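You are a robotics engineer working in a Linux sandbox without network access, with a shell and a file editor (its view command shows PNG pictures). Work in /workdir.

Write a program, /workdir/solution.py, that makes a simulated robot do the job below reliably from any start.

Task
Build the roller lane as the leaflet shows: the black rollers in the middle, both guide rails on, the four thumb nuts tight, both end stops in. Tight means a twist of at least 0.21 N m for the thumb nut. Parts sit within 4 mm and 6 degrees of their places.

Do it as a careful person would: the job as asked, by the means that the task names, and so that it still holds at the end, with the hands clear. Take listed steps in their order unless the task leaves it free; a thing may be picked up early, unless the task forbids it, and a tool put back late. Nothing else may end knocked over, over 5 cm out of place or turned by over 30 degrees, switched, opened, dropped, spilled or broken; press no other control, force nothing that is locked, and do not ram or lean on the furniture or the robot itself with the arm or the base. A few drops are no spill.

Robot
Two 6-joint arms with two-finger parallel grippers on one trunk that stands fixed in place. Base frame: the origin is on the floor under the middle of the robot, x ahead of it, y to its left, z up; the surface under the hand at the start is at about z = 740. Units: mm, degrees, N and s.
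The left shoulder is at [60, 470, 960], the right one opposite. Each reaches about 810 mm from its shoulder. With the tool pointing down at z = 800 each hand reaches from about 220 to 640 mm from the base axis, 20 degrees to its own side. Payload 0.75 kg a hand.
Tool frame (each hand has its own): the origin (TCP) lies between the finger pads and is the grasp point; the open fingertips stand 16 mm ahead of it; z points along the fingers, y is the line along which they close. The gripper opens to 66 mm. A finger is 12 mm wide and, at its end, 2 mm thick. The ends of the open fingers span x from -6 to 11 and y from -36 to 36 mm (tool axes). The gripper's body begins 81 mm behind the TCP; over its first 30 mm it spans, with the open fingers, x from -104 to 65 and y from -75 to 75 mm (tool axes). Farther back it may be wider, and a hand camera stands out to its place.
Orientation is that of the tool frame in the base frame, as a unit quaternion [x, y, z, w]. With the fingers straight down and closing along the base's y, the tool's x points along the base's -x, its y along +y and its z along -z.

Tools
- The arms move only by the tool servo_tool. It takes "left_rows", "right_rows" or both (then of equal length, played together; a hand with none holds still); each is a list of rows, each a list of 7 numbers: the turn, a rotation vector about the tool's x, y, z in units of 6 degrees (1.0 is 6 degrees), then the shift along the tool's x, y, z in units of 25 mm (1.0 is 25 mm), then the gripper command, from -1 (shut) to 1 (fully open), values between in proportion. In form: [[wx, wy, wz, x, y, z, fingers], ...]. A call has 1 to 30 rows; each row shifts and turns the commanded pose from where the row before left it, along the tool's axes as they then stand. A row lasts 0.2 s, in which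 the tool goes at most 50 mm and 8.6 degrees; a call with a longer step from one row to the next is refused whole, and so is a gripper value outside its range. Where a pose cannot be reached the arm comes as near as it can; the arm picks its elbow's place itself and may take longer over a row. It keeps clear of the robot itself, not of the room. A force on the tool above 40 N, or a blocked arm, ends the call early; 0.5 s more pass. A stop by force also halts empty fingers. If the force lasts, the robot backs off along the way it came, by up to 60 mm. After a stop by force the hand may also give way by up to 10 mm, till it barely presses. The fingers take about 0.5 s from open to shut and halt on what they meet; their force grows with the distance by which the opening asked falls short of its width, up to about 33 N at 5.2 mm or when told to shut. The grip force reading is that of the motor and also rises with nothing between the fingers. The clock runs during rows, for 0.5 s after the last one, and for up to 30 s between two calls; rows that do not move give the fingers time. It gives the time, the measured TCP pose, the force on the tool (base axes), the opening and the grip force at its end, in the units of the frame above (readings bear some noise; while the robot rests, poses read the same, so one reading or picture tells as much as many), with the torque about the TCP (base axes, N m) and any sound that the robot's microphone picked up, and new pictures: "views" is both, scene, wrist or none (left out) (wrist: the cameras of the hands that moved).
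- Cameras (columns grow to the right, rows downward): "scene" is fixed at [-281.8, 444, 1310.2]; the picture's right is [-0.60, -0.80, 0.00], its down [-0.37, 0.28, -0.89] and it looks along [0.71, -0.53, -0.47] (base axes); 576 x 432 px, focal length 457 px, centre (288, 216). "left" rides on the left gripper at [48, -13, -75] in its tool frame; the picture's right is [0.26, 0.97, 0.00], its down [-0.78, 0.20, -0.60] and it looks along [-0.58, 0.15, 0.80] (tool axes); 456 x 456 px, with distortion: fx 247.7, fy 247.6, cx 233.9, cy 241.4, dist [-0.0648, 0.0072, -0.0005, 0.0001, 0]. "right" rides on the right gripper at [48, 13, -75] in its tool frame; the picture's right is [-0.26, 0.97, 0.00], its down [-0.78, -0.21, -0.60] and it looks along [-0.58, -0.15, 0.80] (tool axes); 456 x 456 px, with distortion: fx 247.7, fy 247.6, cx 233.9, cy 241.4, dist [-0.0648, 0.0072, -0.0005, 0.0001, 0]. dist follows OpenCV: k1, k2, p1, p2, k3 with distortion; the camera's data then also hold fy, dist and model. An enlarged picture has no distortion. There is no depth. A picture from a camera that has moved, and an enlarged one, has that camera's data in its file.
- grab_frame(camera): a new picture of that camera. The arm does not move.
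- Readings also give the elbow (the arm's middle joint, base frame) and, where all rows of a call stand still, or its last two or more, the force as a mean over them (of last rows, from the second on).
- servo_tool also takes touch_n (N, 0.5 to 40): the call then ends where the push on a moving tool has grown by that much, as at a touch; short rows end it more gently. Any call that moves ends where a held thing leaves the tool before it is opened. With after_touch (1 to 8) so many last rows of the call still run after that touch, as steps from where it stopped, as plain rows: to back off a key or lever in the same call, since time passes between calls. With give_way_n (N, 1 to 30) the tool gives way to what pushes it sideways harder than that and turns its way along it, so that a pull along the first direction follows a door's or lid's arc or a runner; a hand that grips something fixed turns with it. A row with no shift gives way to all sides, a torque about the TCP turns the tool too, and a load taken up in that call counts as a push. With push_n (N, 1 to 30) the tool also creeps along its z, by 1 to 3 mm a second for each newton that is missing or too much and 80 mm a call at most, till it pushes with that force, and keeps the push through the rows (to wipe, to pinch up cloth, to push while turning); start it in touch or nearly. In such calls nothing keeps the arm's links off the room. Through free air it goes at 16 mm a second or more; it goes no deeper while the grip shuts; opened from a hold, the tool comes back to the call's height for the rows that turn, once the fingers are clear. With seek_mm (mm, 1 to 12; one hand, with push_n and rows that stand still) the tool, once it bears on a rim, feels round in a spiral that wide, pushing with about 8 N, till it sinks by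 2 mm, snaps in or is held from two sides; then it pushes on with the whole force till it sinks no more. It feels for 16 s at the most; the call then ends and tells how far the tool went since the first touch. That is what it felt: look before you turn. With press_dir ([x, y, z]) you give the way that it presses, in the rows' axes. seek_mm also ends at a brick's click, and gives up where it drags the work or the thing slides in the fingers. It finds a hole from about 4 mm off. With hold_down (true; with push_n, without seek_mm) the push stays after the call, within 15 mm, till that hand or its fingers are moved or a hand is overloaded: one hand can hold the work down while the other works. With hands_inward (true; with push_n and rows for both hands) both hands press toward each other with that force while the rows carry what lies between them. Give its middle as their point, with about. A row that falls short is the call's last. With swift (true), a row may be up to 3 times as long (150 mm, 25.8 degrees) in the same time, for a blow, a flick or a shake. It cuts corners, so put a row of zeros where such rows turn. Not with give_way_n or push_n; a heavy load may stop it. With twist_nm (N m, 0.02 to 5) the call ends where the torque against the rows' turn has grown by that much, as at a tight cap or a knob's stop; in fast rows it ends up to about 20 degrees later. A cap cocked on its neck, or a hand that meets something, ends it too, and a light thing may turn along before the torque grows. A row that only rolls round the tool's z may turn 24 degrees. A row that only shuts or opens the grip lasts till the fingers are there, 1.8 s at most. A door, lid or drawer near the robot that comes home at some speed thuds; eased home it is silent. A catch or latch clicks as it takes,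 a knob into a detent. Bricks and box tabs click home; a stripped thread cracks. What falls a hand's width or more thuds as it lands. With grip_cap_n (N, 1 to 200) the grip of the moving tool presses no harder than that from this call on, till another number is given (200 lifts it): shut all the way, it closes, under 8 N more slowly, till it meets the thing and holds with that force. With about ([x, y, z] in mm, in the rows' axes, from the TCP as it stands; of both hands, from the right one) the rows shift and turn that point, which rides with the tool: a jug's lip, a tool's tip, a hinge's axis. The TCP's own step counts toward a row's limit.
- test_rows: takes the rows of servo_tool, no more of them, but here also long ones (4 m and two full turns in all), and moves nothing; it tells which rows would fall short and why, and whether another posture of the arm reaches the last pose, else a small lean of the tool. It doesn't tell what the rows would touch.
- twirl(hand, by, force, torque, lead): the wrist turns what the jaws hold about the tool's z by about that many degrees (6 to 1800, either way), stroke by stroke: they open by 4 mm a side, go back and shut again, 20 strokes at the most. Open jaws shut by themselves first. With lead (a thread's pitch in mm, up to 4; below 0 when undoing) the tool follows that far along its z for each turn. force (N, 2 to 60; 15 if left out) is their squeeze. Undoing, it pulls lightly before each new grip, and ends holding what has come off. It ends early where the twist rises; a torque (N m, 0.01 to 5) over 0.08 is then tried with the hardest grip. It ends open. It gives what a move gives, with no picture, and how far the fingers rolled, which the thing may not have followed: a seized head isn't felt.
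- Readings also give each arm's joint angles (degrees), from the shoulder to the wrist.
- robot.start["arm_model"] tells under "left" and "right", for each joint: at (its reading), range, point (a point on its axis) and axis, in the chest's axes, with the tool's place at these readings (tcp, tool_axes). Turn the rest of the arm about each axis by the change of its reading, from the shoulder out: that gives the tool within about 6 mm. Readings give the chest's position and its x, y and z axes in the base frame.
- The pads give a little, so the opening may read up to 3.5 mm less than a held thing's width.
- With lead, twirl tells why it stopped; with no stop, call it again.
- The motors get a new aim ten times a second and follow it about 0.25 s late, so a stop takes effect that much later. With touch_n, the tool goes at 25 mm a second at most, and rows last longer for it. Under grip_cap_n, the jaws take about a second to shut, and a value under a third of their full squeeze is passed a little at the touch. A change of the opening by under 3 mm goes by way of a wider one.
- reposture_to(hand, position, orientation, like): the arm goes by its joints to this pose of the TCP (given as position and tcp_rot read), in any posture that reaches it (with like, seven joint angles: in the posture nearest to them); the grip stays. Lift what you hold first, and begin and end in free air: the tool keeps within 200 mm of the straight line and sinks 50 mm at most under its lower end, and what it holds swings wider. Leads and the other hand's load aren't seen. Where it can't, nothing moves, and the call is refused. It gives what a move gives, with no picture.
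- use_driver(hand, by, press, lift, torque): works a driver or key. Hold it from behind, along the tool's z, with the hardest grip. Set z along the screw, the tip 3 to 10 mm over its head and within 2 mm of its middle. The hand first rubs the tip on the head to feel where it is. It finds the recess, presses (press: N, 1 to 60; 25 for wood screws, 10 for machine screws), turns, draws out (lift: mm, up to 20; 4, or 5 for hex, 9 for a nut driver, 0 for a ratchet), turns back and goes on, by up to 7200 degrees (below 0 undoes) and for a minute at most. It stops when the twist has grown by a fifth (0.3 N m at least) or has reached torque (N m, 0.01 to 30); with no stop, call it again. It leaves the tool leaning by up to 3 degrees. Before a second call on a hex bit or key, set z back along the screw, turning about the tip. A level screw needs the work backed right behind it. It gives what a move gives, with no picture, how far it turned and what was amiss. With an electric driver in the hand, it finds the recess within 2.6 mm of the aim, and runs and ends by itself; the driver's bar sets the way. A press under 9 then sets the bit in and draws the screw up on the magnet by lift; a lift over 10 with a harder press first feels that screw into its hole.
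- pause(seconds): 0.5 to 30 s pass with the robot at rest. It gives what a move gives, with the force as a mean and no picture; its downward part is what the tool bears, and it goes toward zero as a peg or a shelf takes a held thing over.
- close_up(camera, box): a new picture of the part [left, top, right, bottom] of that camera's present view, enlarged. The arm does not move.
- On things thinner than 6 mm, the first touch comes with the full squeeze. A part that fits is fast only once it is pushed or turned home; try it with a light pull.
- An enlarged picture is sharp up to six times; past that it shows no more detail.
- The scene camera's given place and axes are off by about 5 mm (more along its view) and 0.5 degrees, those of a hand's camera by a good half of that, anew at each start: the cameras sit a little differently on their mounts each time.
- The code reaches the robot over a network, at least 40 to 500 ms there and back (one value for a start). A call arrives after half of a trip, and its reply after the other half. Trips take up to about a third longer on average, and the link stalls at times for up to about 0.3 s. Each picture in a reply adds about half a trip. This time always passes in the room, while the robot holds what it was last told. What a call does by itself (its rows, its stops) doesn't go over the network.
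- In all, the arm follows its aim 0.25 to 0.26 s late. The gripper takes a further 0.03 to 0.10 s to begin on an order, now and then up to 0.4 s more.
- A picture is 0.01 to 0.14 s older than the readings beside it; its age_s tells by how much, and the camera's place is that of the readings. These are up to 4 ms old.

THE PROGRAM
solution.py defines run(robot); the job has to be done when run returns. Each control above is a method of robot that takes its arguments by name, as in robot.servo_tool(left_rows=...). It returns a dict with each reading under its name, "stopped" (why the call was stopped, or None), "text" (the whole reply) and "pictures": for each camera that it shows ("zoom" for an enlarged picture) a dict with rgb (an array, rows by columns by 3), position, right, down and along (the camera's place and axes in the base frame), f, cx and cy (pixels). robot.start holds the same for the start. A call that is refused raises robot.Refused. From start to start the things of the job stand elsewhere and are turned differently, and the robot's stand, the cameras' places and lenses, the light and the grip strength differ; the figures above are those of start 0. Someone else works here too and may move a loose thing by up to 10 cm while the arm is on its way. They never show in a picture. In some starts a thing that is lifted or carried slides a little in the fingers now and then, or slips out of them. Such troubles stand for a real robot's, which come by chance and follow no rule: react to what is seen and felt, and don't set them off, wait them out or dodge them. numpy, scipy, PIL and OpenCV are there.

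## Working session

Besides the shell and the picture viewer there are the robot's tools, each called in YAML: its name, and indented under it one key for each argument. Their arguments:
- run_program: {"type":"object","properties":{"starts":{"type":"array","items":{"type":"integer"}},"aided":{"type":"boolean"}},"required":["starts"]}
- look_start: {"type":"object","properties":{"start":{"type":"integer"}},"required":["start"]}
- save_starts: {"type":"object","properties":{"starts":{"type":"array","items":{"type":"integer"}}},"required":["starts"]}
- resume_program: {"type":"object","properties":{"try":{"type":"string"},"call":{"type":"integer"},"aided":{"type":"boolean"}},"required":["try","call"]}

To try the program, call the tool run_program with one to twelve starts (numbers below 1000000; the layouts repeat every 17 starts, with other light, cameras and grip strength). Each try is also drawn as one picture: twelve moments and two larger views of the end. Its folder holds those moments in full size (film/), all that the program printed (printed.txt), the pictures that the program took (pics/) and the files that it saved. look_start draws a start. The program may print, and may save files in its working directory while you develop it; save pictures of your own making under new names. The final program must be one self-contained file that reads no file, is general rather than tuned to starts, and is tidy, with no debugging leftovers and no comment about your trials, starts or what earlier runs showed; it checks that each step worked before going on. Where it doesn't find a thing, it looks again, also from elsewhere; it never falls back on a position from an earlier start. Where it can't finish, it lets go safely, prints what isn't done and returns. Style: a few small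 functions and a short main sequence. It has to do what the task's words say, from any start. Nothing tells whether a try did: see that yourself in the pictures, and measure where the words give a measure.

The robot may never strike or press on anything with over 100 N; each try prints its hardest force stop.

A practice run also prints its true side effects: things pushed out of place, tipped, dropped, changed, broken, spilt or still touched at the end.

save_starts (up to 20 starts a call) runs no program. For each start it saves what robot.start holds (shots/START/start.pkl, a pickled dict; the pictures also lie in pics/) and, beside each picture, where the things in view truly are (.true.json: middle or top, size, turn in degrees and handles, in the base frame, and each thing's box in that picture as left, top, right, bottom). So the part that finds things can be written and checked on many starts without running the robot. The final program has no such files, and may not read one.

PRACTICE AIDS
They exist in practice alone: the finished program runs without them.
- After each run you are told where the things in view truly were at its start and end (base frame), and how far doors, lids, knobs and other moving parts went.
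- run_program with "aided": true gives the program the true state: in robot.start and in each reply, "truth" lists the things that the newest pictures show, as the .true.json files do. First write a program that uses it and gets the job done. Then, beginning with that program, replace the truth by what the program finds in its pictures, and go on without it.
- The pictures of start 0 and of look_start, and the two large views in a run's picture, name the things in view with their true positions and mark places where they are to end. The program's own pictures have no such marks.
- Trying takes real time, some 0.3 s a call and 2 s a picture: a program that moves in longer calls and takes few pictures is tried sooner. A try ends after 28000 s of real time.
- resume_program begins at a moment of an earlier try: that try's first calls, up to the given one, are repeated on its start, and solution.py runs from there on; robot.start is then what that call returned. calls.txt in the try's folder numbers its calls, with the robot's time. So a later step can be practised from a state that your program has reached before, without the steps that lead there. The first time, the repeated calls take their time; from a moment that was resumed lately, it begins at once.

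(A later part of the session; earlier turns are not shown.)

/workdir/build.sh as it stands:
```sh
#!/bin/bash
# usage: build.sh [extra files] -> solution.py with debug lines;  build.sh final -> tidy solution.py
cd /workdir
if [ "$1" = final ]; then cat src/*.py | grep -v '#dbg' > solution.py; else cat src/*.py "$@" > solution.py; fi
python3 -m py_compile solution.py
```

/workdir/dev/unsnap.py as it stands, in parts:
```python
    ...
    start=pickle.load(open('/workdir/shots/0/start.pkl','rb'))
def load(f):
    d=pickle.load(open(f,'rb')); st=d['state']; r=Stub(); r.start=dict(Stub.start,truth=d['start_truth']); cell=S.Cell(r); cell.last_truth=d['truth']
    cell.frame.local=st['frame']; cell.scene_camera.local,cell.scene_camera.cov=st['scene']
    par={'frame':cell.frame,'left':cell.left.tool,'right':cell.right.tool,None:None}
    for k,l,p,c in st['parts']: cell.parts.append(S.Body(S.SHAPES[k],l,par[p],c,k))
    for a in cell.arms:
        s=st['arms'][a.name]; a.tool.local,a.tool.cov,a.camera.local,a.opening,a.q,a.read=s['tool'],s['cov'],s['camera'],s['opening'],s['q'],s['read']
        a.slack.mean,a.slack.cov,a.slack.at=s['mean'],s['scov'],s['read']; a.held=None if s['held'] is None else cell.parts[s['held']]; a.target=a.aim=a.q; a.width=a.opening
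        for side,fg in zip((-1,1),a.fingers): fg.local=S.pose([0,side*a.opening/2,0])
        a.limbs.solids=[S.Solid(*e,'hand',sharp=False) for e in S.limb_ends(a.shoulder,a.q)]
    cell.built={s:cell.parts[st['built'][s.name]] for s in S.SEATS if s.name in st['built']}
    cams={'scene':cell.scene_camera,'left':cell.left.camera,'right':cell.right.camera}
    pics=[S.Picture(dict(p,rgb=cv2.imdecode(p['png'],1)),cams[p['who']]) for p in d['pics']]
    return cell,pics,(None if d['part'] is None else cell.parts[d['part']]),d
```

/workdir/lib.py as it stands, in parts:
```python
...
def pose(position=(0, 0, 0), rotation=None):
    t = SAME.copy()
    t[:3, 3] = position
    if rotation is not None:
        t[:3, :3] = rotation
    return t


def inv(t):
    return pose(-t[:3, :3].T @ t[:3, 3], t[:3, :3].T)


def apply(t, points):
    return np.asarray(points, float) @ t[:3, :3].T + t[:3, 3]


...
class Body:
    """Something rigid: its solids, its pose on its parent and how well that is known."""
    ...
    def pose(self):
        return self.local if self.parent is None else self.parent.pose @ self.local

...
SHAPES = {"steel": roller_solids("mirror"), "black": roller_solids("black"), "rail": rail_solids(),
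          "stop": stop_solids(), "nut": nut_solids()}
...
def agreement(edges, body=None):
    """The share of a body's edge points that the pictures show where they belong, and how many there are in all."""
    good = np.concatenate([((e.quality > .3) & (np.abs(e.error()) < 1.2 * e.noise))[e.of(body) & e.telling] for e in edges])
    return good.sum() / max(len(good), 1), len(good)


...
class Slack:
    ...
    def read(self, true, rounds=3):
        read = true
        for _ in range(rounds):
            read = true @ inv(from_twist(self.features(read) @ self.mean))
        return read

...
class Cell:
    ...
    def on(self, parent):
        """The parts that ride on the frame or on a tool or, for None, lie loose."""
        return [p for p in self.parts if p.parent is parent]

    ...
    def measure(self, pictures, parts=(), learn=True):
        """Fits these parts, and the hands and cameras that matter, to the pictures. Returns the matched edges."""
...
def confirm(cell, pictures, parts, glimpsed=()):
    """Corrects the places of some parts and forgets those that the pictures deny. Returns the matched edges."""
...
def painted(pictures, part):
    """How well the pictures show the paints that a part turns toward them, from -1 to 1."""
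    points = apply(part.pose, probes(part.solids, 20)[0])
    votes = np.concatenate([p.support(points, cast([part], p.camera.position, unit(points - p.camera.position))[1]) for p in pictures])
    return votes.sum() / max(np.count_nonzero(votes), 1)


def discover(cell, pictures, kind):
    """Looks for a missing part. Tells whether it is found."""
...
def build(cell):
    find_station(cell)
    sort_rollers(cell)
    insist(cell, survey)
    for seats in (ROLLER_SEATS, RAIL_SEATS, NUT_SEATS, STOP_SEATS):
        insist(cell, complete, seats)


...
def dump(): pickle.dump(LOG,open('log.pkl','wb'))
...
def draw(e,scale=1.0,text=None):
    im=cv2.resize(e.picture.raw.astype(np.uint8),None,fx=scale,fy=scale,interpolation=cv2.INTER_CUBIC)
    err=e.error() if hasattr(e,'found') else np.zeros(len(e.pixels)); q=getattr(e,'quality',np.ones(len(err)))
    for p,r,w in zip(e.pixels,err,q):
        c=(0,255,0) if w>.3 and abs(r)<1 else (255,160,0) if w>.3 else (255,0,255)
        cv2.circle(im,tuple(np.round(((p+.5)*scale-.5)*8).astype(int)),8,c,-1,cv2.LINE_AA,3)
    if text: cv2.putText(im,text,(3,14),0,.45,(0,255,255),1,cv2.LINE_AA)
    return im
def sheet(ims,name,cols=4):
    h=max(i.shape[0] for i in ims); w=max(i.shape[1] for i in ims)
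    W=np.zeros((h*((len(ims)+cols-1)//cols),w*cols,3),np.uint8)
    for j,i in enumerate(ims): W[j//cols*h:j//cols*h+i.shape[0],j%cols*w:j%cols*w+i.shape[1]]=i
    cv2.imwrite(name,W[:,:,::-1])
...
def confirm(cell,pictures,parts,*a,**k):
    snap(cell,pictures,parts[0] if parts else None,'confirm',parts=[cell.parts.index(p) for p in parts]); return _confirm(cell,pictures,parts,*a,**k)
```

```bash
cd /workdir && for d in runs/033_*; do echo "== $d"; grep -E "^DROP|LANDED|TROUBLE|CRASH|GIVEUP|FILLED.* [1-9]$" $d/trace.txt | sed -e 's/ call [0-9]*$//' -e 's/\.[0-9][0-9]*//g' -e 's/  */ /g' -e 's/TROUBLE/T/' | grep -v "was stopped on its way" | cut -c1-100 | uniq | tr '\n' ';' | sed 's/DROP/\nDROP/g' | cut -c1-260; echo; done
```

```text
== runs/033_start136

DROP black left row 11 of 33 at [ 15 205 152] op 0;LANDED black [ -8. 260. 30.] 6 94;FILLED black roller 2 1;
DROP black left row 14 of 53 at [ 69 237 108] op 0;LANDED black [100. 248. 25.] 106 90;T no more of these can be found: black;GIVEUP black roller 3;
DROP steel left row 15 of 25 at [-22 149 140] op 0;LANDED steel [-44. 188. 63.] -145 51;T no more of these can be found: steel;GIVEUP steel roller 4;
DROP rail right row 16 of 19 at [ 86 4 104] op 0;LANDED rail [45. 51. 70.] -92 19;FILLED far guide rail 1;T no hand can bring a part to the place of the near guide rail;GIVEUP near guide rail;
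DROP nut right row 8 of 22 at [ 7 -210 88] op 0;LANDED nut [ -64. -222. 9.] -88 180;T no more of these can be found: rail;GIVEUP far right thumb nut;
DROP nut right row 5 of 12 at [ -92 -156 130] op 0;LANDED nut [-161. -196. 9.] 59 0;LANDED nut [-162. -193. 28.] -89 180;LANDED nut [ -64. -222. 9.] -88 180;T no more of these can be found: nut;GIVEUP near right thumb nut;T things are not where they were;
DROP nut right row 3 of 42 at [-189 -372 32] op 0;LANDED nut [-162. -193. 28.] -89 180;LANDED nut [ -64. -222. 9.] -88 180;LANDED nut [-199. -393. 9.] -145 0;FILLED far left thumb nut 2;T no hand can bring a part to the place of the near left thumb nut;GIVEUP 
DROP stop right row 20 of 25 at [-79 19 103] op 0;LANDED stop [-211. -41. 2.] -179 90;FILLED left end stop 1;T no hand can bring a part to the place of the right end stop;GIVEUP right end stop;

== runs/033_start137

DROP steel left row 9 of 27 at [-86 271 116] op 0;LANDED steel [-118. 313. 36.] -112 81;T no more of these can be found: steel;GIVEUP steel roller 4;
DROP rail right row 22 of 23 at [ 90 -1 106] op 0;LANDED rail [147. 1. 8.] -88 106;T no more of these can be found: rail;GIVEUP far guide rail;
DROP nut right row 5 of 14 at [-116 -161 106] op 0;LANDED nut [-146. -177. 9.] -75 0;FILLED near right thumb nut 1;
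DROP nut right row 16 of 45 at [-141 -251 119] op 0;LANDED nut [ -48. -338. 9.] -96 180;FILLED far left thumb nut 1;T no hand can bring a part to the place of the near left thumb nut;GIVEUP near left thumb nut;T the fingers do not get down to the stop;
DROP stop right row 12 of 28 at [ -29 -155 134] op 0;LANDED stop [ -44. -272. 14.] 103 94;T things are not where they were;GIVEUP left end stop;

== runs/033_start138

DROP black left row 0 of 19 at [-17 313 78] op 0;LANDED black [-12. 334. 31.] -180 90;FILLED black roller 2 1;
DROP black left row 25 of 30 at [ 0 37 135] op 0;LANDED black [ 0. 27. 61.] -83 92;T no more of these can be found: black;GIVEUP black roller 3;
DROP steel left row 18 of 28 at [-27 146 142] op 0;LANDED steel [-28. 184. 58.] -154 58;T no more of these can be found: steel;GIVEUP steel roller 4;
DROP rail right row 10 of 20 at [-29 -13 132] op 0;LANDED rail [-190. -37. 8.] -94 106;T the rail does not sit right;GIVEUP far guide rail;T no hand can bring a part to the place of the near guide rail;GIVEUP near guide rail;
DROP nut right row 2 of 21 at [-142 -292 79 ] op 0;LANDED nut [-142. -292. 15.] -155 0;FILLED far right thumb nut 1;
DROP nut right row 15 of 30 at [-137 -190 91] op 0;LANDED nut [-188. -235. 9.] 33 180;FILLED near right thumb nut 1;
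DROP nut right row 38 of 45 at [-164 209 108] op 0;LANDED nut [-153. 198. 9.] 64 0;FILLED far left thumb nut 1;T no hand can bring a part to the place of the near left thumb nut;GIVEUP near left thumb nut;
DROP stop right row 14 of 26 at [ 2 -116 108] op 0;LANDED stop [ -27. -178. 48.] -90 95;T no more of these can be found: stop;GIVEUP left end stop;
DROP stop right row 9 of 25 at [ 43 -279 95] op 0;LANDED stop [ -31. -178. 47.] -88 91;LANDED stop [ 33. -285. 22.] 119 90;T no more of these can be found: stop;GIVEUP right end stop;

== runs/033_start140

DROP steel left row 11 of 48 at [-95 284 151] op 0;LANDED steel [-85. 303. 30.] 175 86;T no more of these can be found: steel;GIVEUP steel roller 1;
DROP rail right row 6 of 21 at [-209 -7 111] op 0;LANDED rail [-204. -12. 18.] -97 0;FILLED near guide rail 1;
DROP nut right row 12 of 22 at [ 55 -171 111] op 0;LANDED nut [ -44. -155. 17.] -180 0;FILLED far right thumb nut 1;
DROP nut right row 6 of 11 at [ -90 -151 130] op 0;LANDED nut [-216. -278. 9.] 108 180;LANDED nut [ -44. -155. 17.] -180 0;FILLED near right thumb nut 1;T no hand can bring a part to the place of the far left thumb nut;GIVEUP far left thumb nut;T no hand can b

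== runs/033_start141

DROP steel left row 10 of 17 at [-119 192 142] op 0;LANDED steel [-99. 258. 33.] -17 97;T no more of these can be found: steel;GIVEUP steel roller 1;
DROP black left row 13 of 18 at [-170 105 204] op 0;LANDED black [-230. 113. 29.] 57 90;FILLED black roller 2 1;
DROP steel left row 22 of 26 at [ 1 110 127] op 0;LANDED steel [ -1. 112. 54.] 90 90;LANDED steel [-99. 259. 33.] -15 97;FILLED steel roller 4 1;
DROP rail right row 1 of 23 at [-220 -38 82 ] op 0;LANDED rail [-220. -46. 18.] -84 0;FILLED far guide rail 1;
DROP rail right row 8 of 21 at [-194 -34 103] op 0;LANDED rail [-217. -83. 18.] -98 0;FILLED near guide rail 1;
DROP nut right row 7 of 45 at [-184 -261 66] op 0;LANDED nut [-119. -209. 14.] -14 90;FILLED far right thumb nut 1;T things are not where they were;
DROP nut right row 6 of 28 at [-228 -254 51] op 0;LANDED nut [-219. -230. 9.] 122 180;FILLED near right thumb nut 2;T things are not where they were;T no hand can bring a part to the place of the far left thumb nut;GIVEUP far left thumb nut;T no hand can bring
DROP stop right row 18 of 31 at [-21 -30 129 ] op 0;LANDED stop [ -31. -106. 47.] -90 94;T no more of these can be found: stop;GIVEUP left end stop;

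== runs/033_start142

DROP steel left row 24 of 31 at [ 2 -107 148] op 0;LANDED steel [ 0. -97. 62.] -117 91;T no more of these can be found: steel;GIVEUP steel roller 1;
DROP black left row 15 of 58 at [ 20 270 156] op 0;LANDED black [-12. 334. 31.] 0 90;FILLED black roller 2 1;
DROP rail left row 0 of 20 at [-148 22 54] op 0;LANDED rail [-149. 25. 18.] -92 0;T the rail does not sit right;GIVEUP far guide rail;
DROP rail left row 1 of 13 at [-173 16 65] op 0;LANDED rail [-208. 39. 18.] 96 0;LANDED rail [91. -1. 83.] -90 2;T the rail does not sit right;T things are not where they were;T the rail does not sit right;GIVEUP near guide rail;
DROP nut right row 13 of 25 at [ 3 -181 110] op 0;LANDED nut [ -32. -245. 14.] -169 90;FILLED far right thumb nut 1;
DROP nut right row 13 of 20 at [ -85 -158 130] op 0;LANDED nut [ 138. -205. 14.] -174 90;LANDED nut [ -55. -323. 14.] 165 90;T no more of these can be found: nut;GIVEUP near right thumb nut;T things are not where they were;
DROP nut right row 4 of 18 at [-186 -287 34] op 0;LANDED nut [-199. -318. 12.] 99 33;T no hand can bring a part to the place of the far left thumb nut;GIVEUP far left thumb nut;T no hand can bring a part to the place of the near left thumb nut;GIVEUP near left

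== runs/033_start143

DROP steel left row 18 of 27 at [-131 30 191] op 0;LANDED steel [-129. 95. 25.] -1 90;T no more of these can be found: steel;GIVEUP steel roller 1;
DROP black left row 15 of 58 at [ 66 273 154] op 0;LANDED black [325. 279. 25.] -168 90;T no hand can bring a part to the place of the black roller 3;GIVEUP black roller 3;
DROP steel left row 44 of 52 at [ 0 114 140] op 0;LANDED steel [ -1. 133. 64.] -65 90;LANDED steel [-129. 95. 25.] -1 90;T no more of these can be found: steel;GIVEUP steel roller 4;
DROP rail right row 1 of 20 at [-182 2 84] op 0;LANDED rail [-183. -3. 18.] -87 0;FILLED far guide rail 1;
DROP rail left row 23 of 48 at [-149 14 217] op 0;LANDED rail [-265. 18. 19.] -7 21;T no more of these can be found: rail;GIVEUP near guide rail;
DROP nut right row 22 of 34 at [ 3 -183 92] op 0;LANDED nut [ -52. -276. 9.] 78 180;FILLED far right thumb nut 1;
DROP nut right row 27 of 31 at [ -89 -149 117] op 0;LANDED nut [-152. -159. 14.] -3 90;FILLED near right thumb nut 1;T things are not where they were;T no hand can bring a part to the place of the far left thumb nut;GIVEUP far left thumb nut;T no hand can brin
DROP stop right row 19 of 25 at [ 0 -188 117] op 0;LANDED stop [ 13. -217. 36.] 0 90;T no more of these can be found: stop;GIVEUP right end stop;

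== runs/033_start144

DROP steel left row 33 of 48 at [-136 38 219] op 0;LANDED steel [-141. 125. 25.] 178 90;T no more of these can be found: steel;GIVEUP steel roller 1;
DROP black left row 13 of 29 at [ 35 178 141 ] op 0;LANDED black [-16. 256. 30.] -6 94;FILLED black roller 2 1;
DROP steel left row 21 of 54 at [-61. 242 97] op 0;LANDED steel [-83. 232. 25.] 78 90;LANDED steel [-141. 125. 25.] 178 90;T no more of these can be found: steel;GIVEUP steel roller 4;
DROP rail right row 3 of 15 at [-160 -28 82] op 0;LANDED rail [-192. -56. 18.] 95 0;FILLED near guide rail 1;
DROP nut right row 20 of 32 at [ 45 -179 112] op 0;LANDED nut [ -43. -159. 17.] 78 0;LANDED nut [ -38. -206. 9.] 8 0;FILLED far right thumb nut 1;
DROP nut right row 7 of 19 at [ -51 -258 94] op 0;LANDED nut [ -43. -159. 17.] 78 0;LANDED nut [ -45. -302. 9.] 47 0;LANDED nut [ -38. -206. 9.] 8 0;FILLED near right thumb nut 1;
DROP nut right row 26 of 43 at [-171 -137 89] op 0;LANDED nut [-207. -202. 9.] 120 180;FILLED far left thumb nut 1;T no hand can bring a part to the place of the near left thumb nut;GIVEUP near left thumb nut;
DROP stop right row 5 of 24 at [ 2 -291 87] op 0;LANDED stop [ 7. -310. 46.] 0 0;T no more of these can be found: stop;GIVEUP left end stop;

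== runs/033_start146

DROP nut left row 9 of 32 at [ -2 217 82] op 0;LANDED nut [-51. 209. 9.] 139 0;FILLED steel roller 1 1;
DROP black left row 45 of 54 at [ 2 37 190] op 0;LANDED black [-28. 21. 65.] -93 131;T no more of these can be found: black;GIVEUP black roller 3;
DROP steel left row 19 of 26 at [ -1 116 141] op 0;LANDED steel [ 0. 140. 64.] 103 90;T no more of these can be found: steel;GIVEUP steel roller 4;
DROP rail left row 15 of 29 at [ -64 -100 171] op 0;LANDED rail [-153. -138. 22.] -79 1;T the rail does not sit right;FILLED far guide rail 3;
DROP rail left row 23 of 42 at [-142 -13 138 ] op 0;LANDED rail [-452. 46. -535.] -140 98;T no more of these can be found: rail;GIVEUP near guide rail;
DROP nut right row 18 of 27 at [ 69 -181 126] op 0;LANDED nut [-130. -212. 9.] 104 180;FILLED far right thumb nut 1;
DROP nut left row 0 of 26 at [-43 196 38] op 0;LANDED nut [-51. 210. 9.] 138 0;FILLED near right thumb nut 2;T no hand can bring a part to the place of the far left thumb nut;GIVEUP far left thumb nut;T no hand can bring a part to the place of the near left th
DROP stop right row 3 of 23 at [ 5 -333 83] op 0;LANDED stop [ 7. -341. 46.] 0 0;T no more of these can be found: stop;GIVEUP left end stop;
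DROP stop right row 11 of 52 at [ 66 -296 61] op 0;LANDED stop [ 2. -342. 46.] 0 7;LANDED stop [ 68. -285. 22.] 11 90;T no more of these can be found: stop;GIVEUP right end stop;

== runs/033_start148

DROP nut right row 21 of 34 at [ -88 -436 116] op 0;LANDED nut [ -6. -690. 14.] -70 90;T no more of these can be found: nut;GIVEUP steel roller 1;
DROP black left row 10 of 28 at [ 24 222 152] op 0;LANDED black [-11. 281. 31.] 175 90;T things are not where they were;FILLED black roller 2 2;
DROP black left row 22 of 27 at [ 0 34 138] op 0;LANDED black [-26. 18. 57.] 145 59;T no more of these can be found: black;GIVEUP black roller 3;
DROP steel left row 2 of 25 at [-87 334 111] op 0;LANDED steel [-89. 333. 31.] 179 90;T no more of these can be found: steel;GIVEUP steel roller 4;
DROP rail right row 16 of 18 at [ 90 -0 102] op 0;LANDED rail [55. 47. 71.] -90 19;T no more of these can be found: rail;GIVEUP far guide rail;
DROP rail left row 4 of 12 at [-109 -5 122] op 0;LANDED rail [-154. -8. 18.] -87 0;LANDED rail [55. 47. 71.] -90 19;T the rail does not go in;GIVEUP near guide rail;
DROP nut right row 3 of 15 at [ 30 -171 78] op 0;LANDED nut [ -6. -690. 14.] -70 90;LANDED nut [ -14. -193. 9.] 82 0;FILLED far right thumb nut 2;
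DROP nut right row 4 of 17 at [-128 -169 76] op 0;LANDED nut [-143. -182. 9.] 105 0;LANDED nut [ -6. -690. 14.] -70 90;T the nut did not stay where it was put;FILLED near right thumb nut 2;
DROP nut right row 29 of 35 at [-164 2 89] op 0;LANDED nut [ -6. -690. 14.] -70 90;LANDED nut [-164. -2. 9.] -151 0;GIVEUP far left thumb nut;T no part is known for the near left thumb nut;GIVEUP near left thumb nut;
DROP stop right row 0 of 25 at [ 64 -341 59] op 0;LANDED stop [ 63. -338. 46.] 0 0;T no hand can bring a part to the place of the right end stop;GIVEUP right end stop;

== runs/033_start149

DROP nut left row 19 of 36 at [-79 391 100] op 0;LANDED nut [-48. 346. 33.] 59 42;T no more of these can be found: nut;GIVEUP steel roller 1;T the fingers do not get down to the black;FILLED black roller 2 1;
DROP black left row 18 of 30 at [ 33 119 146] op 0;LANDED black [-25. 58. 27.] -160 92;T no hand can bring a part to the place of the black roller 3;GIVEUP black roller 3;
DROP steel left row 21 of 27 at [ 0 112 144] op 0;LANDED steel [ 2. 98. 74.] 114 84;T no more of these can be found: steel;GIVEUP steel roller 4;
DROP rail left row 19 of 25 at [ 57 -14 126] op 0;LANDED rail [ -9. -21. 90.] -102 104;T things are not where they were;T no more of these can be found: rail;GIVEUP far guide rail;
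DROP rail left row 5 of 13 at [-109 -11 125] op 0;LANDED rail [ -9. -21. 90.] -103 104;LANDED rail [-153. -25. 18.] 90 0;T the rail did not stay where it was put;T no hand can bring a part to the place of the near guide rail;GIVEUP near guide rail;
DROP nut right row 22 of 32 at [ 85 -178 173] op 0;LANDED nut [ 102. -273. 14.] -85 90;LANDED nut [-48. 347. 9.] 43 0;FILLED far right thumb nut 1;
DROP nut right row 18 of 24 at [ -90 -149 136] op 0;LANDED nut [ 102. -273. 14.] -85 90;LANDED nut [-478. -201. -685.] -59 0;T no more of these can be found: nut;GIVEUP near right thumb nut;T things are not where they were;
DROP nut left row 3 of 29 at [-48 346 117] op 0;LANDED nut [ 102. -273. 14.] -85 90;LANDED nut [-48. 347. 9.] 43 0;T the right camera finds no place to look from;FILLED far left thumb nut 3;T no part is known for the near left thumb nut;GIVEUP near left thumb 
DROP stop right row 5 of 20 at [ -34 -205 82] op 0;LANDED stop [ -49. -245. 12.] -22 84;T things are not where they were;FILLED left end stop 3;T no hand can bring a part to the place of the right end stop;GIVEUP right end stop;

== runs/033_start151

DROP nut right row 20 of 32 at [ -33 -431 117] op 0;LANDED nut [-805. 566. -726.] 91 90;T no more of these can be found: nut;GIVEUP steel roller 1;
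DROP black left row 45 of 58 at [ 23 15 147] op 0;LANDED black [-8. 44. 25.] -22 90;FILLED black roller 2 1;
DROP steel left row 12 of 25 at [ -9 203 134] op 0;LANDED steel [ -2. 204. 30.] 147 86;T no more of these can be found: steel;GIVEUP steel roller 4;
DROP rail left row 16 of 19 at [ 82 -3 105] op 0;LANDED rail [ 36. -19. 97.] -96 0;FILLED far guide rail 1;T things are not where they were;T no hand can bring a part to the place of the near guide rail;GIVEUP near guide rail;
DROP nut right row 13 of 24 at [ 22 -208 101] op 0;LANDED nut [ -7. -228. 9.] -142 0;FILLED far right thumb nut 1;T things are not where they were;
DROP nut right row 5 of 11 at [ -90 -150 135] op 0;LANDED nut [-140. -64. 14.] 16 90;FILLED near right thumb nut 2;T no hand can bring a part to the place of the far left thumb nut;GIVEUP far left thumb nut;T no part is known for the near left thumb nut;GIVEUP
```

```bash
cd /workdir && cat > dev/v_drop.py <<'E'
import sys,glob; sys.path.insert(0,'/workdir/dev')
from unsnap import *
ims=[]
for a in sys.argv[1:]:
    run,k=a.split(':'); f=sorted(glob.glob(f'/workdir/runs/{run}/snap_*_drop.pkl'))[2*int(k)]
    cell,pics,part,d=load(f); print(f,d['kind'],d['at'])
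    for p in pics: ims.append(cv2.resize(p.raw.astype(np.uint8),(456,456 if p.size[0]==456 else 342)))
S.sheet(ims,'/tmp/m.png',3)
E
python3 dev/v_drop.py 033_start136:2 033_start140:0 033_start143:0 033_start138:7
```

```text
/workdir/runs/033_start136/snap_0283_drop.pkl steel [-22.59 149.77 140.01]
/workdir/runs/033_start140/snap_0050_drop.pkl steel [-95.12 284.74 151.78]
/workdir/runs/033_start143/snap_0051_drop.pkl steel [-131.29   30.05  191.75]Traceback (most recent call last):
  File "/workdir/dev/v_drop.py", line 6, in <module>
    cell,pics,part,d=load(f); print(f,d['kind'],d['at'])
                     ~~~~^^^
  File "/workdir/dev/unsnap.py", line 10, in load
    for k,l,p,c in st['parts']: cell.parts.append(S.Body(S.SHAPES[k],l,par[p],c,k))
                                                         ~~~~~~~~^^^
KeyError: 'junk'
```

View /tmp/m.png

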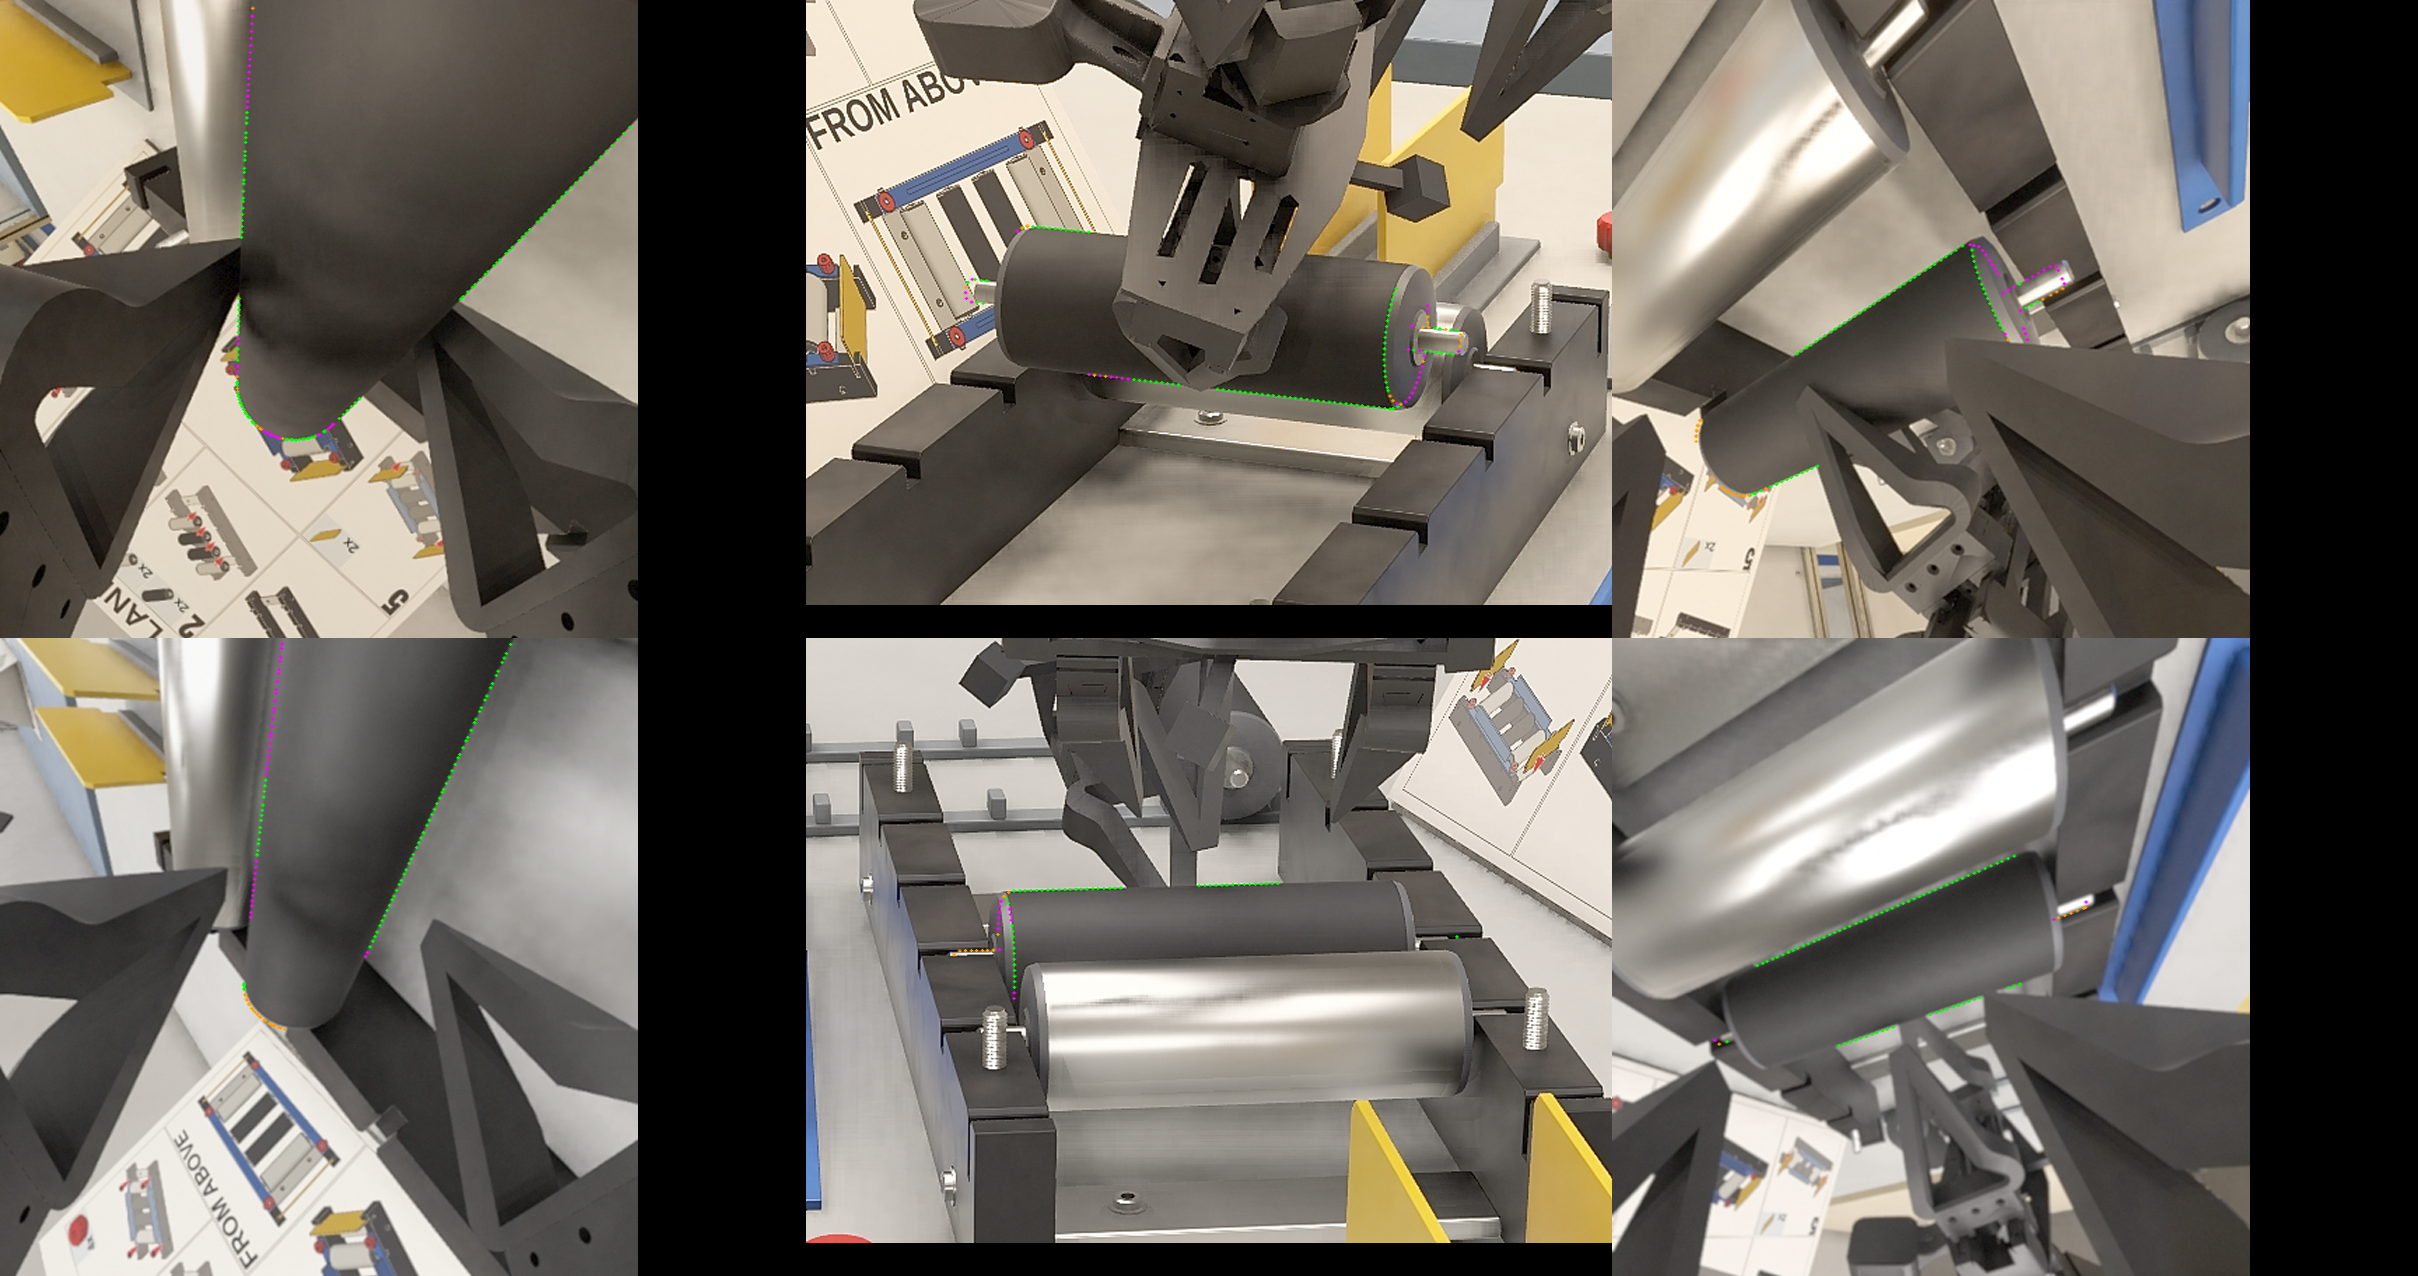

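```bash
cd /workdir && python3 - <<'E'
s=open('dev/unsnap.py').read()
s=s.replace("    for k,l,p,c in st['parts']: cell.parts.append(S.Body(S.SHAPES[k],l,par[p],c,k))","""    for k,l,p,c in st['parts']:
        if k=='junk': k=junk_kind(f,d,l)
        cell.parts.append(S.Body(S.SHAPES[k],l,par[p],c,k))""")
s=s.replace("def load(f):","""def kind_of(t):
    n=t['name']; return 'steel' if 'steel' in n else 'black' if 'rubber' in n else 'rail' if 'guide' in n else 'stop' if 'stop' in n else 'nut' if 'nut' in n else None
def origin(d):
    r1=min((t for t in d['start_truth'] if 'roller' in t['name']),key=lambda t:t['centre'][0])['centre']; return np.array([r1[0]+167,r1[1]-335,740.])
def junk_kind(f,d,l):
    T=[t for t in d['truth'] if kind_of(t)]; t=min(T,key=lambda t:np.linalg.norm(t['centre']-origin(d)-l[:3,3]))
    return kind_of(t) if np.linalg.norm(t['centre']-origin(d)-l[:3,3])<60 else 'nut'
def load(f):""")
open('dev/unsnap.py','w').write(s)
E
python3 dev/v_drop.py 033_start136:2 033_start140:0 033_start143:0 033_start138:7
```

```text
/workdir/runs/033_start136/snap_0283_drop.pkl steel [-22.59 149.77 140.01]
/workdir/runs/033_start140/snap_0050_drop.pkl steel [-95.12 284.74 151.78]
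/workdir/runs/033_start143/snap_0051_drop.pkl steel [-131.29   30.05  191.75]
/workdir/runs/033_start138/snap_0809_drop.pkl stop [   2.36 -116.48  108.15]
```

View /tmp/m.png

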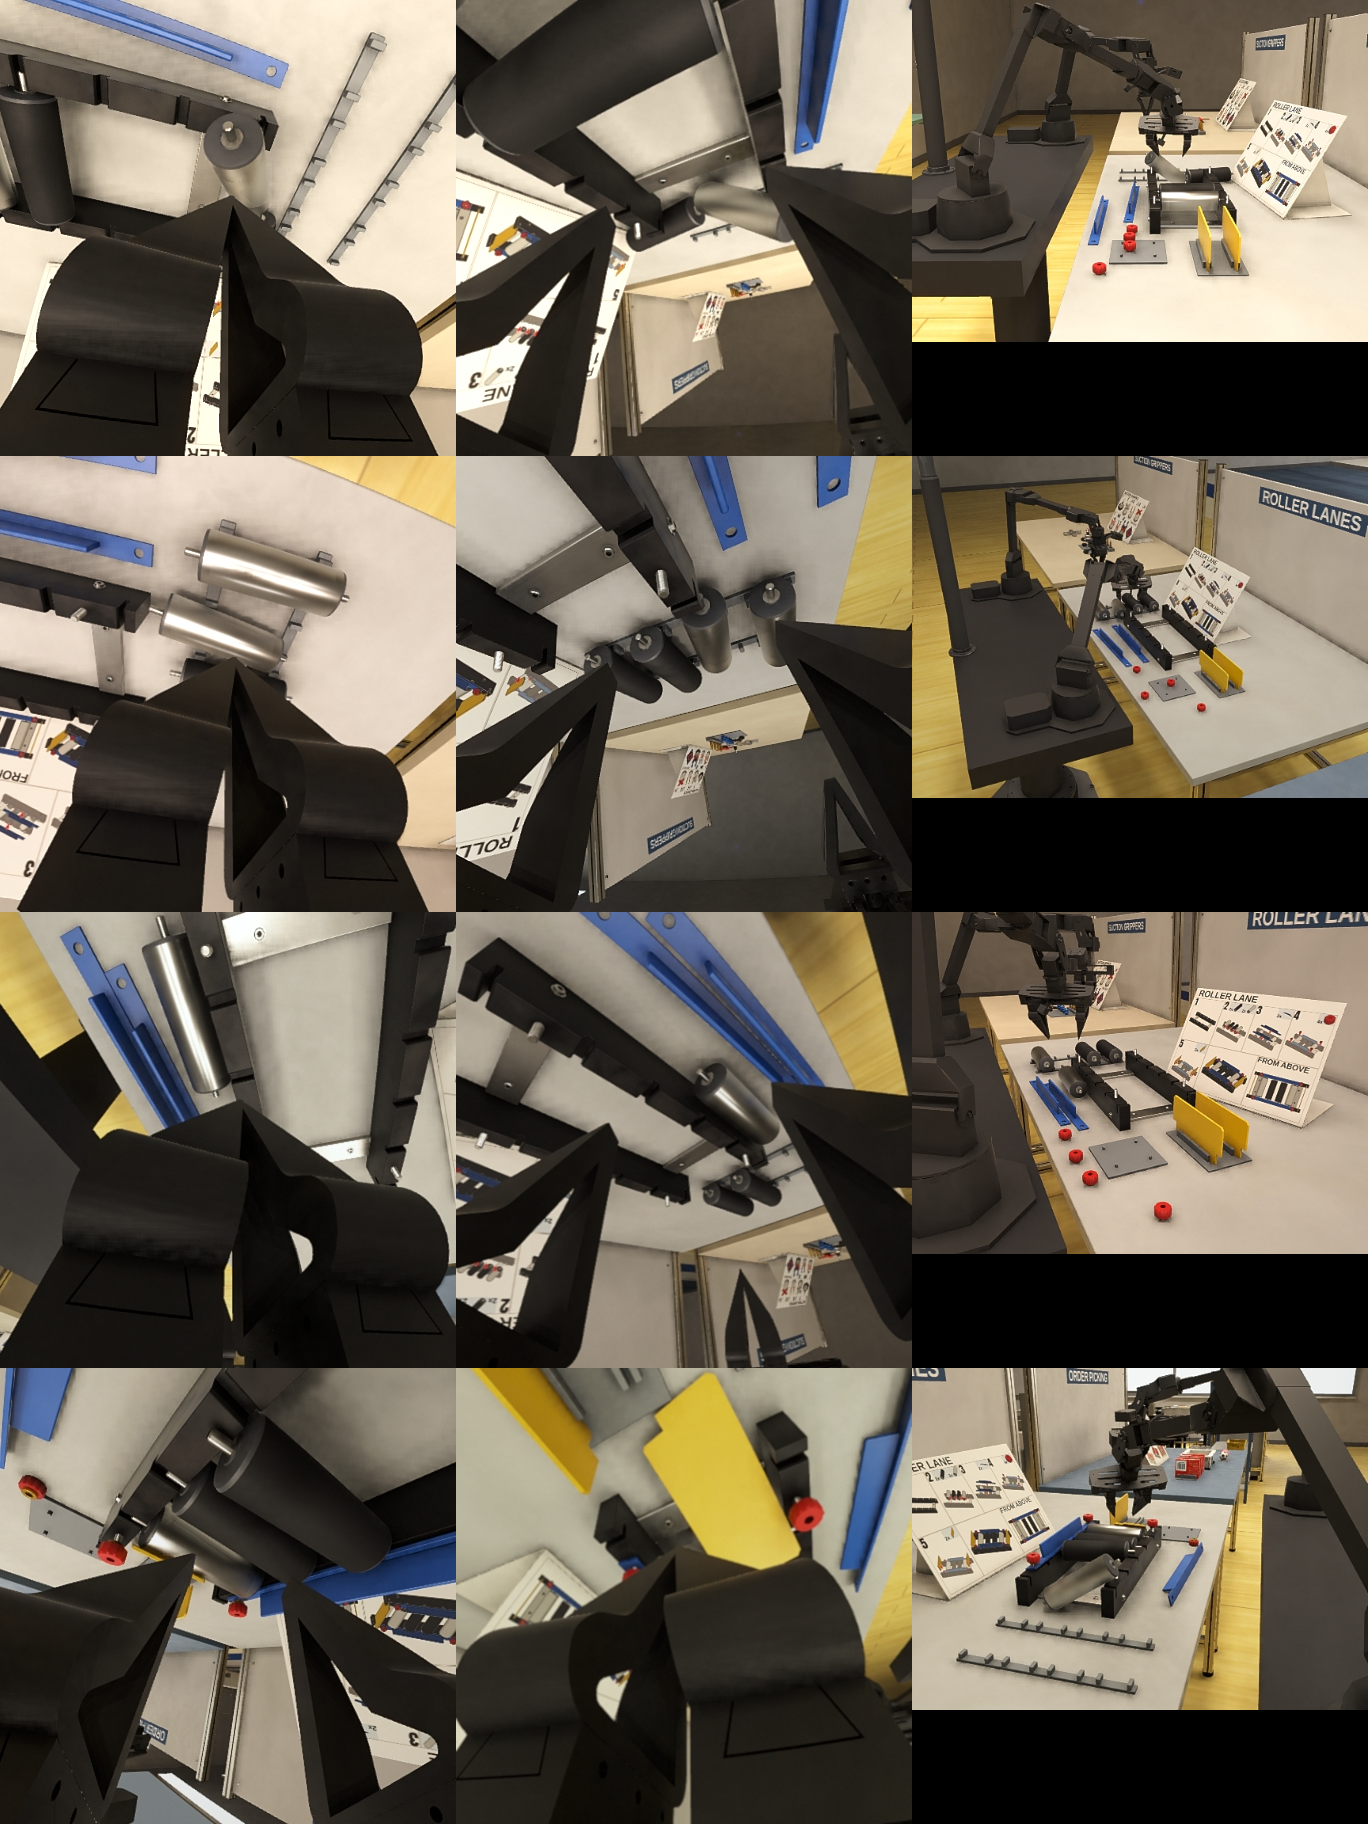

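```bash
cd /workdir && cat > dev/t_drop.py <<'E'
# usage: t_drop.py kinds [which 0/1] [part k/n]  -> discovery on drop snapshots
import sys,glob,time,os; sys.path.insert(0,'/workdir/dev')
from unsnap import *
MID={'rail':[0,0,18],'stop':[0,0,41.5],'nut':[0,0,9.4]}
def cases(kinds,which=0,runs='033'):
    for run in sorted(glob.glob(f'/workdir/runs/{runs}_*')):
        for j,f in enumerate(sorted(glob.glob(run+'/snap_*_drop.pkl'))[which::2]):
            d=pickle.load(open(f,'rb'))
            if d['kind'] in kinds: yield f,run[-3:]+':%d'%j
def centre(cell,p): return S.apply(S.inv(cell.frame.pose),S.apply(p.pose,MID.get(p.kind,[0,0,0])))
def lost(cell,d):
    known=[centre(cell,p) for p in cell.parts if p.kind==d['kind']]; T={}
    for t in d['truth']:
        c=np.array(t['centre'])-origin(d)
        if kind_of(t)==d['kind'] and all(np.linalg.norm(c-k)>8 for k in known): T[tuple(c)]=(c,t['yaw'],t['tilt'])
    return list(T.values())
if __name__=='__main__':
    kinds=sys.argv[1].split(','); which=int(sys.argv[2]) if len(sys.argv)>2 else 0; k,n=map(int,sys.argv[3].split('/')) if len(sys.argv)>3 else (0,1)
    only=os.environ.get('ONLY')
    if os.environ.get('V'): S.trace=lambda *a:print(*a)
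    for i,(f,name) in enumerate(cases(kinds,which,os.environ.get('RUNS','033'))):
        if i%n!=k or (only and name not in only.split(',')): continue
        cell,pics,_,d=load(f); t0=time.process_time(); kind=d['kind']
        S.confirm(cell,pics,cell.on(None)); T=lost(cell,d)
        ok=S.discover(cell,pics,kind)
        if ok:
            p=cell.parts[-1]; e=cell.measure(pics,[p],learn=False); c=centre(cell,p)
            t=min(T,key=lambda t:np.linalg.norm(t[0]-c)) if T else (c*0,0,0); ax=p.pose[:3,0 if kind in('steel','black') else 2]
            err=np.linalg.norm(t[0]-c); tilt=np.degrees(np.arccos(ax[2])); terr=abs(tilt-t[2]) if kind not in('steel','black') else abs(abs(tilt-90)-abs(t[2]-90))
            print(name,kind,'OK ' if err<5 and terr<10 else 'BAD','err %.1f tilt %.0f/%s'%(err,tilt,t[2]),'true',t[0],'agr %.2f %d'%S.agreement(e,p),'paint %.2f'%S.painted(pics,p),'%.0fs'%(time.process_time()-t0),flush=True)
            os.makedirs('/tmp/found',exist_ok=True); pickle.dump((f,p.kind,p.pose,err<5 and terr<10),open('/tmp/found/%s_%d.pkl'%(name,which),'wb'))
            if only: S.sheet([S.draw(x,1.3) for x in e],'/tmp/m.png',3)
        else:
            print(name,kind,'none',[(t[0],t[2]) for t in T],'%.0fs'%(time.process_time()-t0),flush=True)
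            if only: S.sheet([cv2.resize(x.raw.astype(np.uint8),None,fx=1.3,fy=1.3) for x in pics],'/tmp/m.png',3)
E
cat > dev/two.sh <<'E'
#!/bin/bash
cd /workdir; ./build.sh dev/tools.py; cp solution.py lib.py
python3 dev/t_drop.py $1 ${2:-0} 0/2 > /tmp/o0.txt 2>&1 & python3 dev/t_drop.py $1 ${2:-0} 1/2 > /tmp/o1.txt 2>&1; wait; cat /tmp/o0.txt /tmp/o1.txt | sort -k2,2 -k1,1 | sed -e 's/array//g' -e 's/  */ /g' | cut -c1-150
E
chmod +x dev/two.sh; dev/two.sh nut,rail,stop,black,steel 0 | awk '{print $2,$3}' | sort | uniq -c
```

```text
      1 black BAD
      8 black OK
      4 black none
      3 nut BAD
     28 nut OK
      3 nut none
      1 rail BAD
     11 rail OK
      6 rail none
      3 steel OK
     12 steel none
     11 stop none
```

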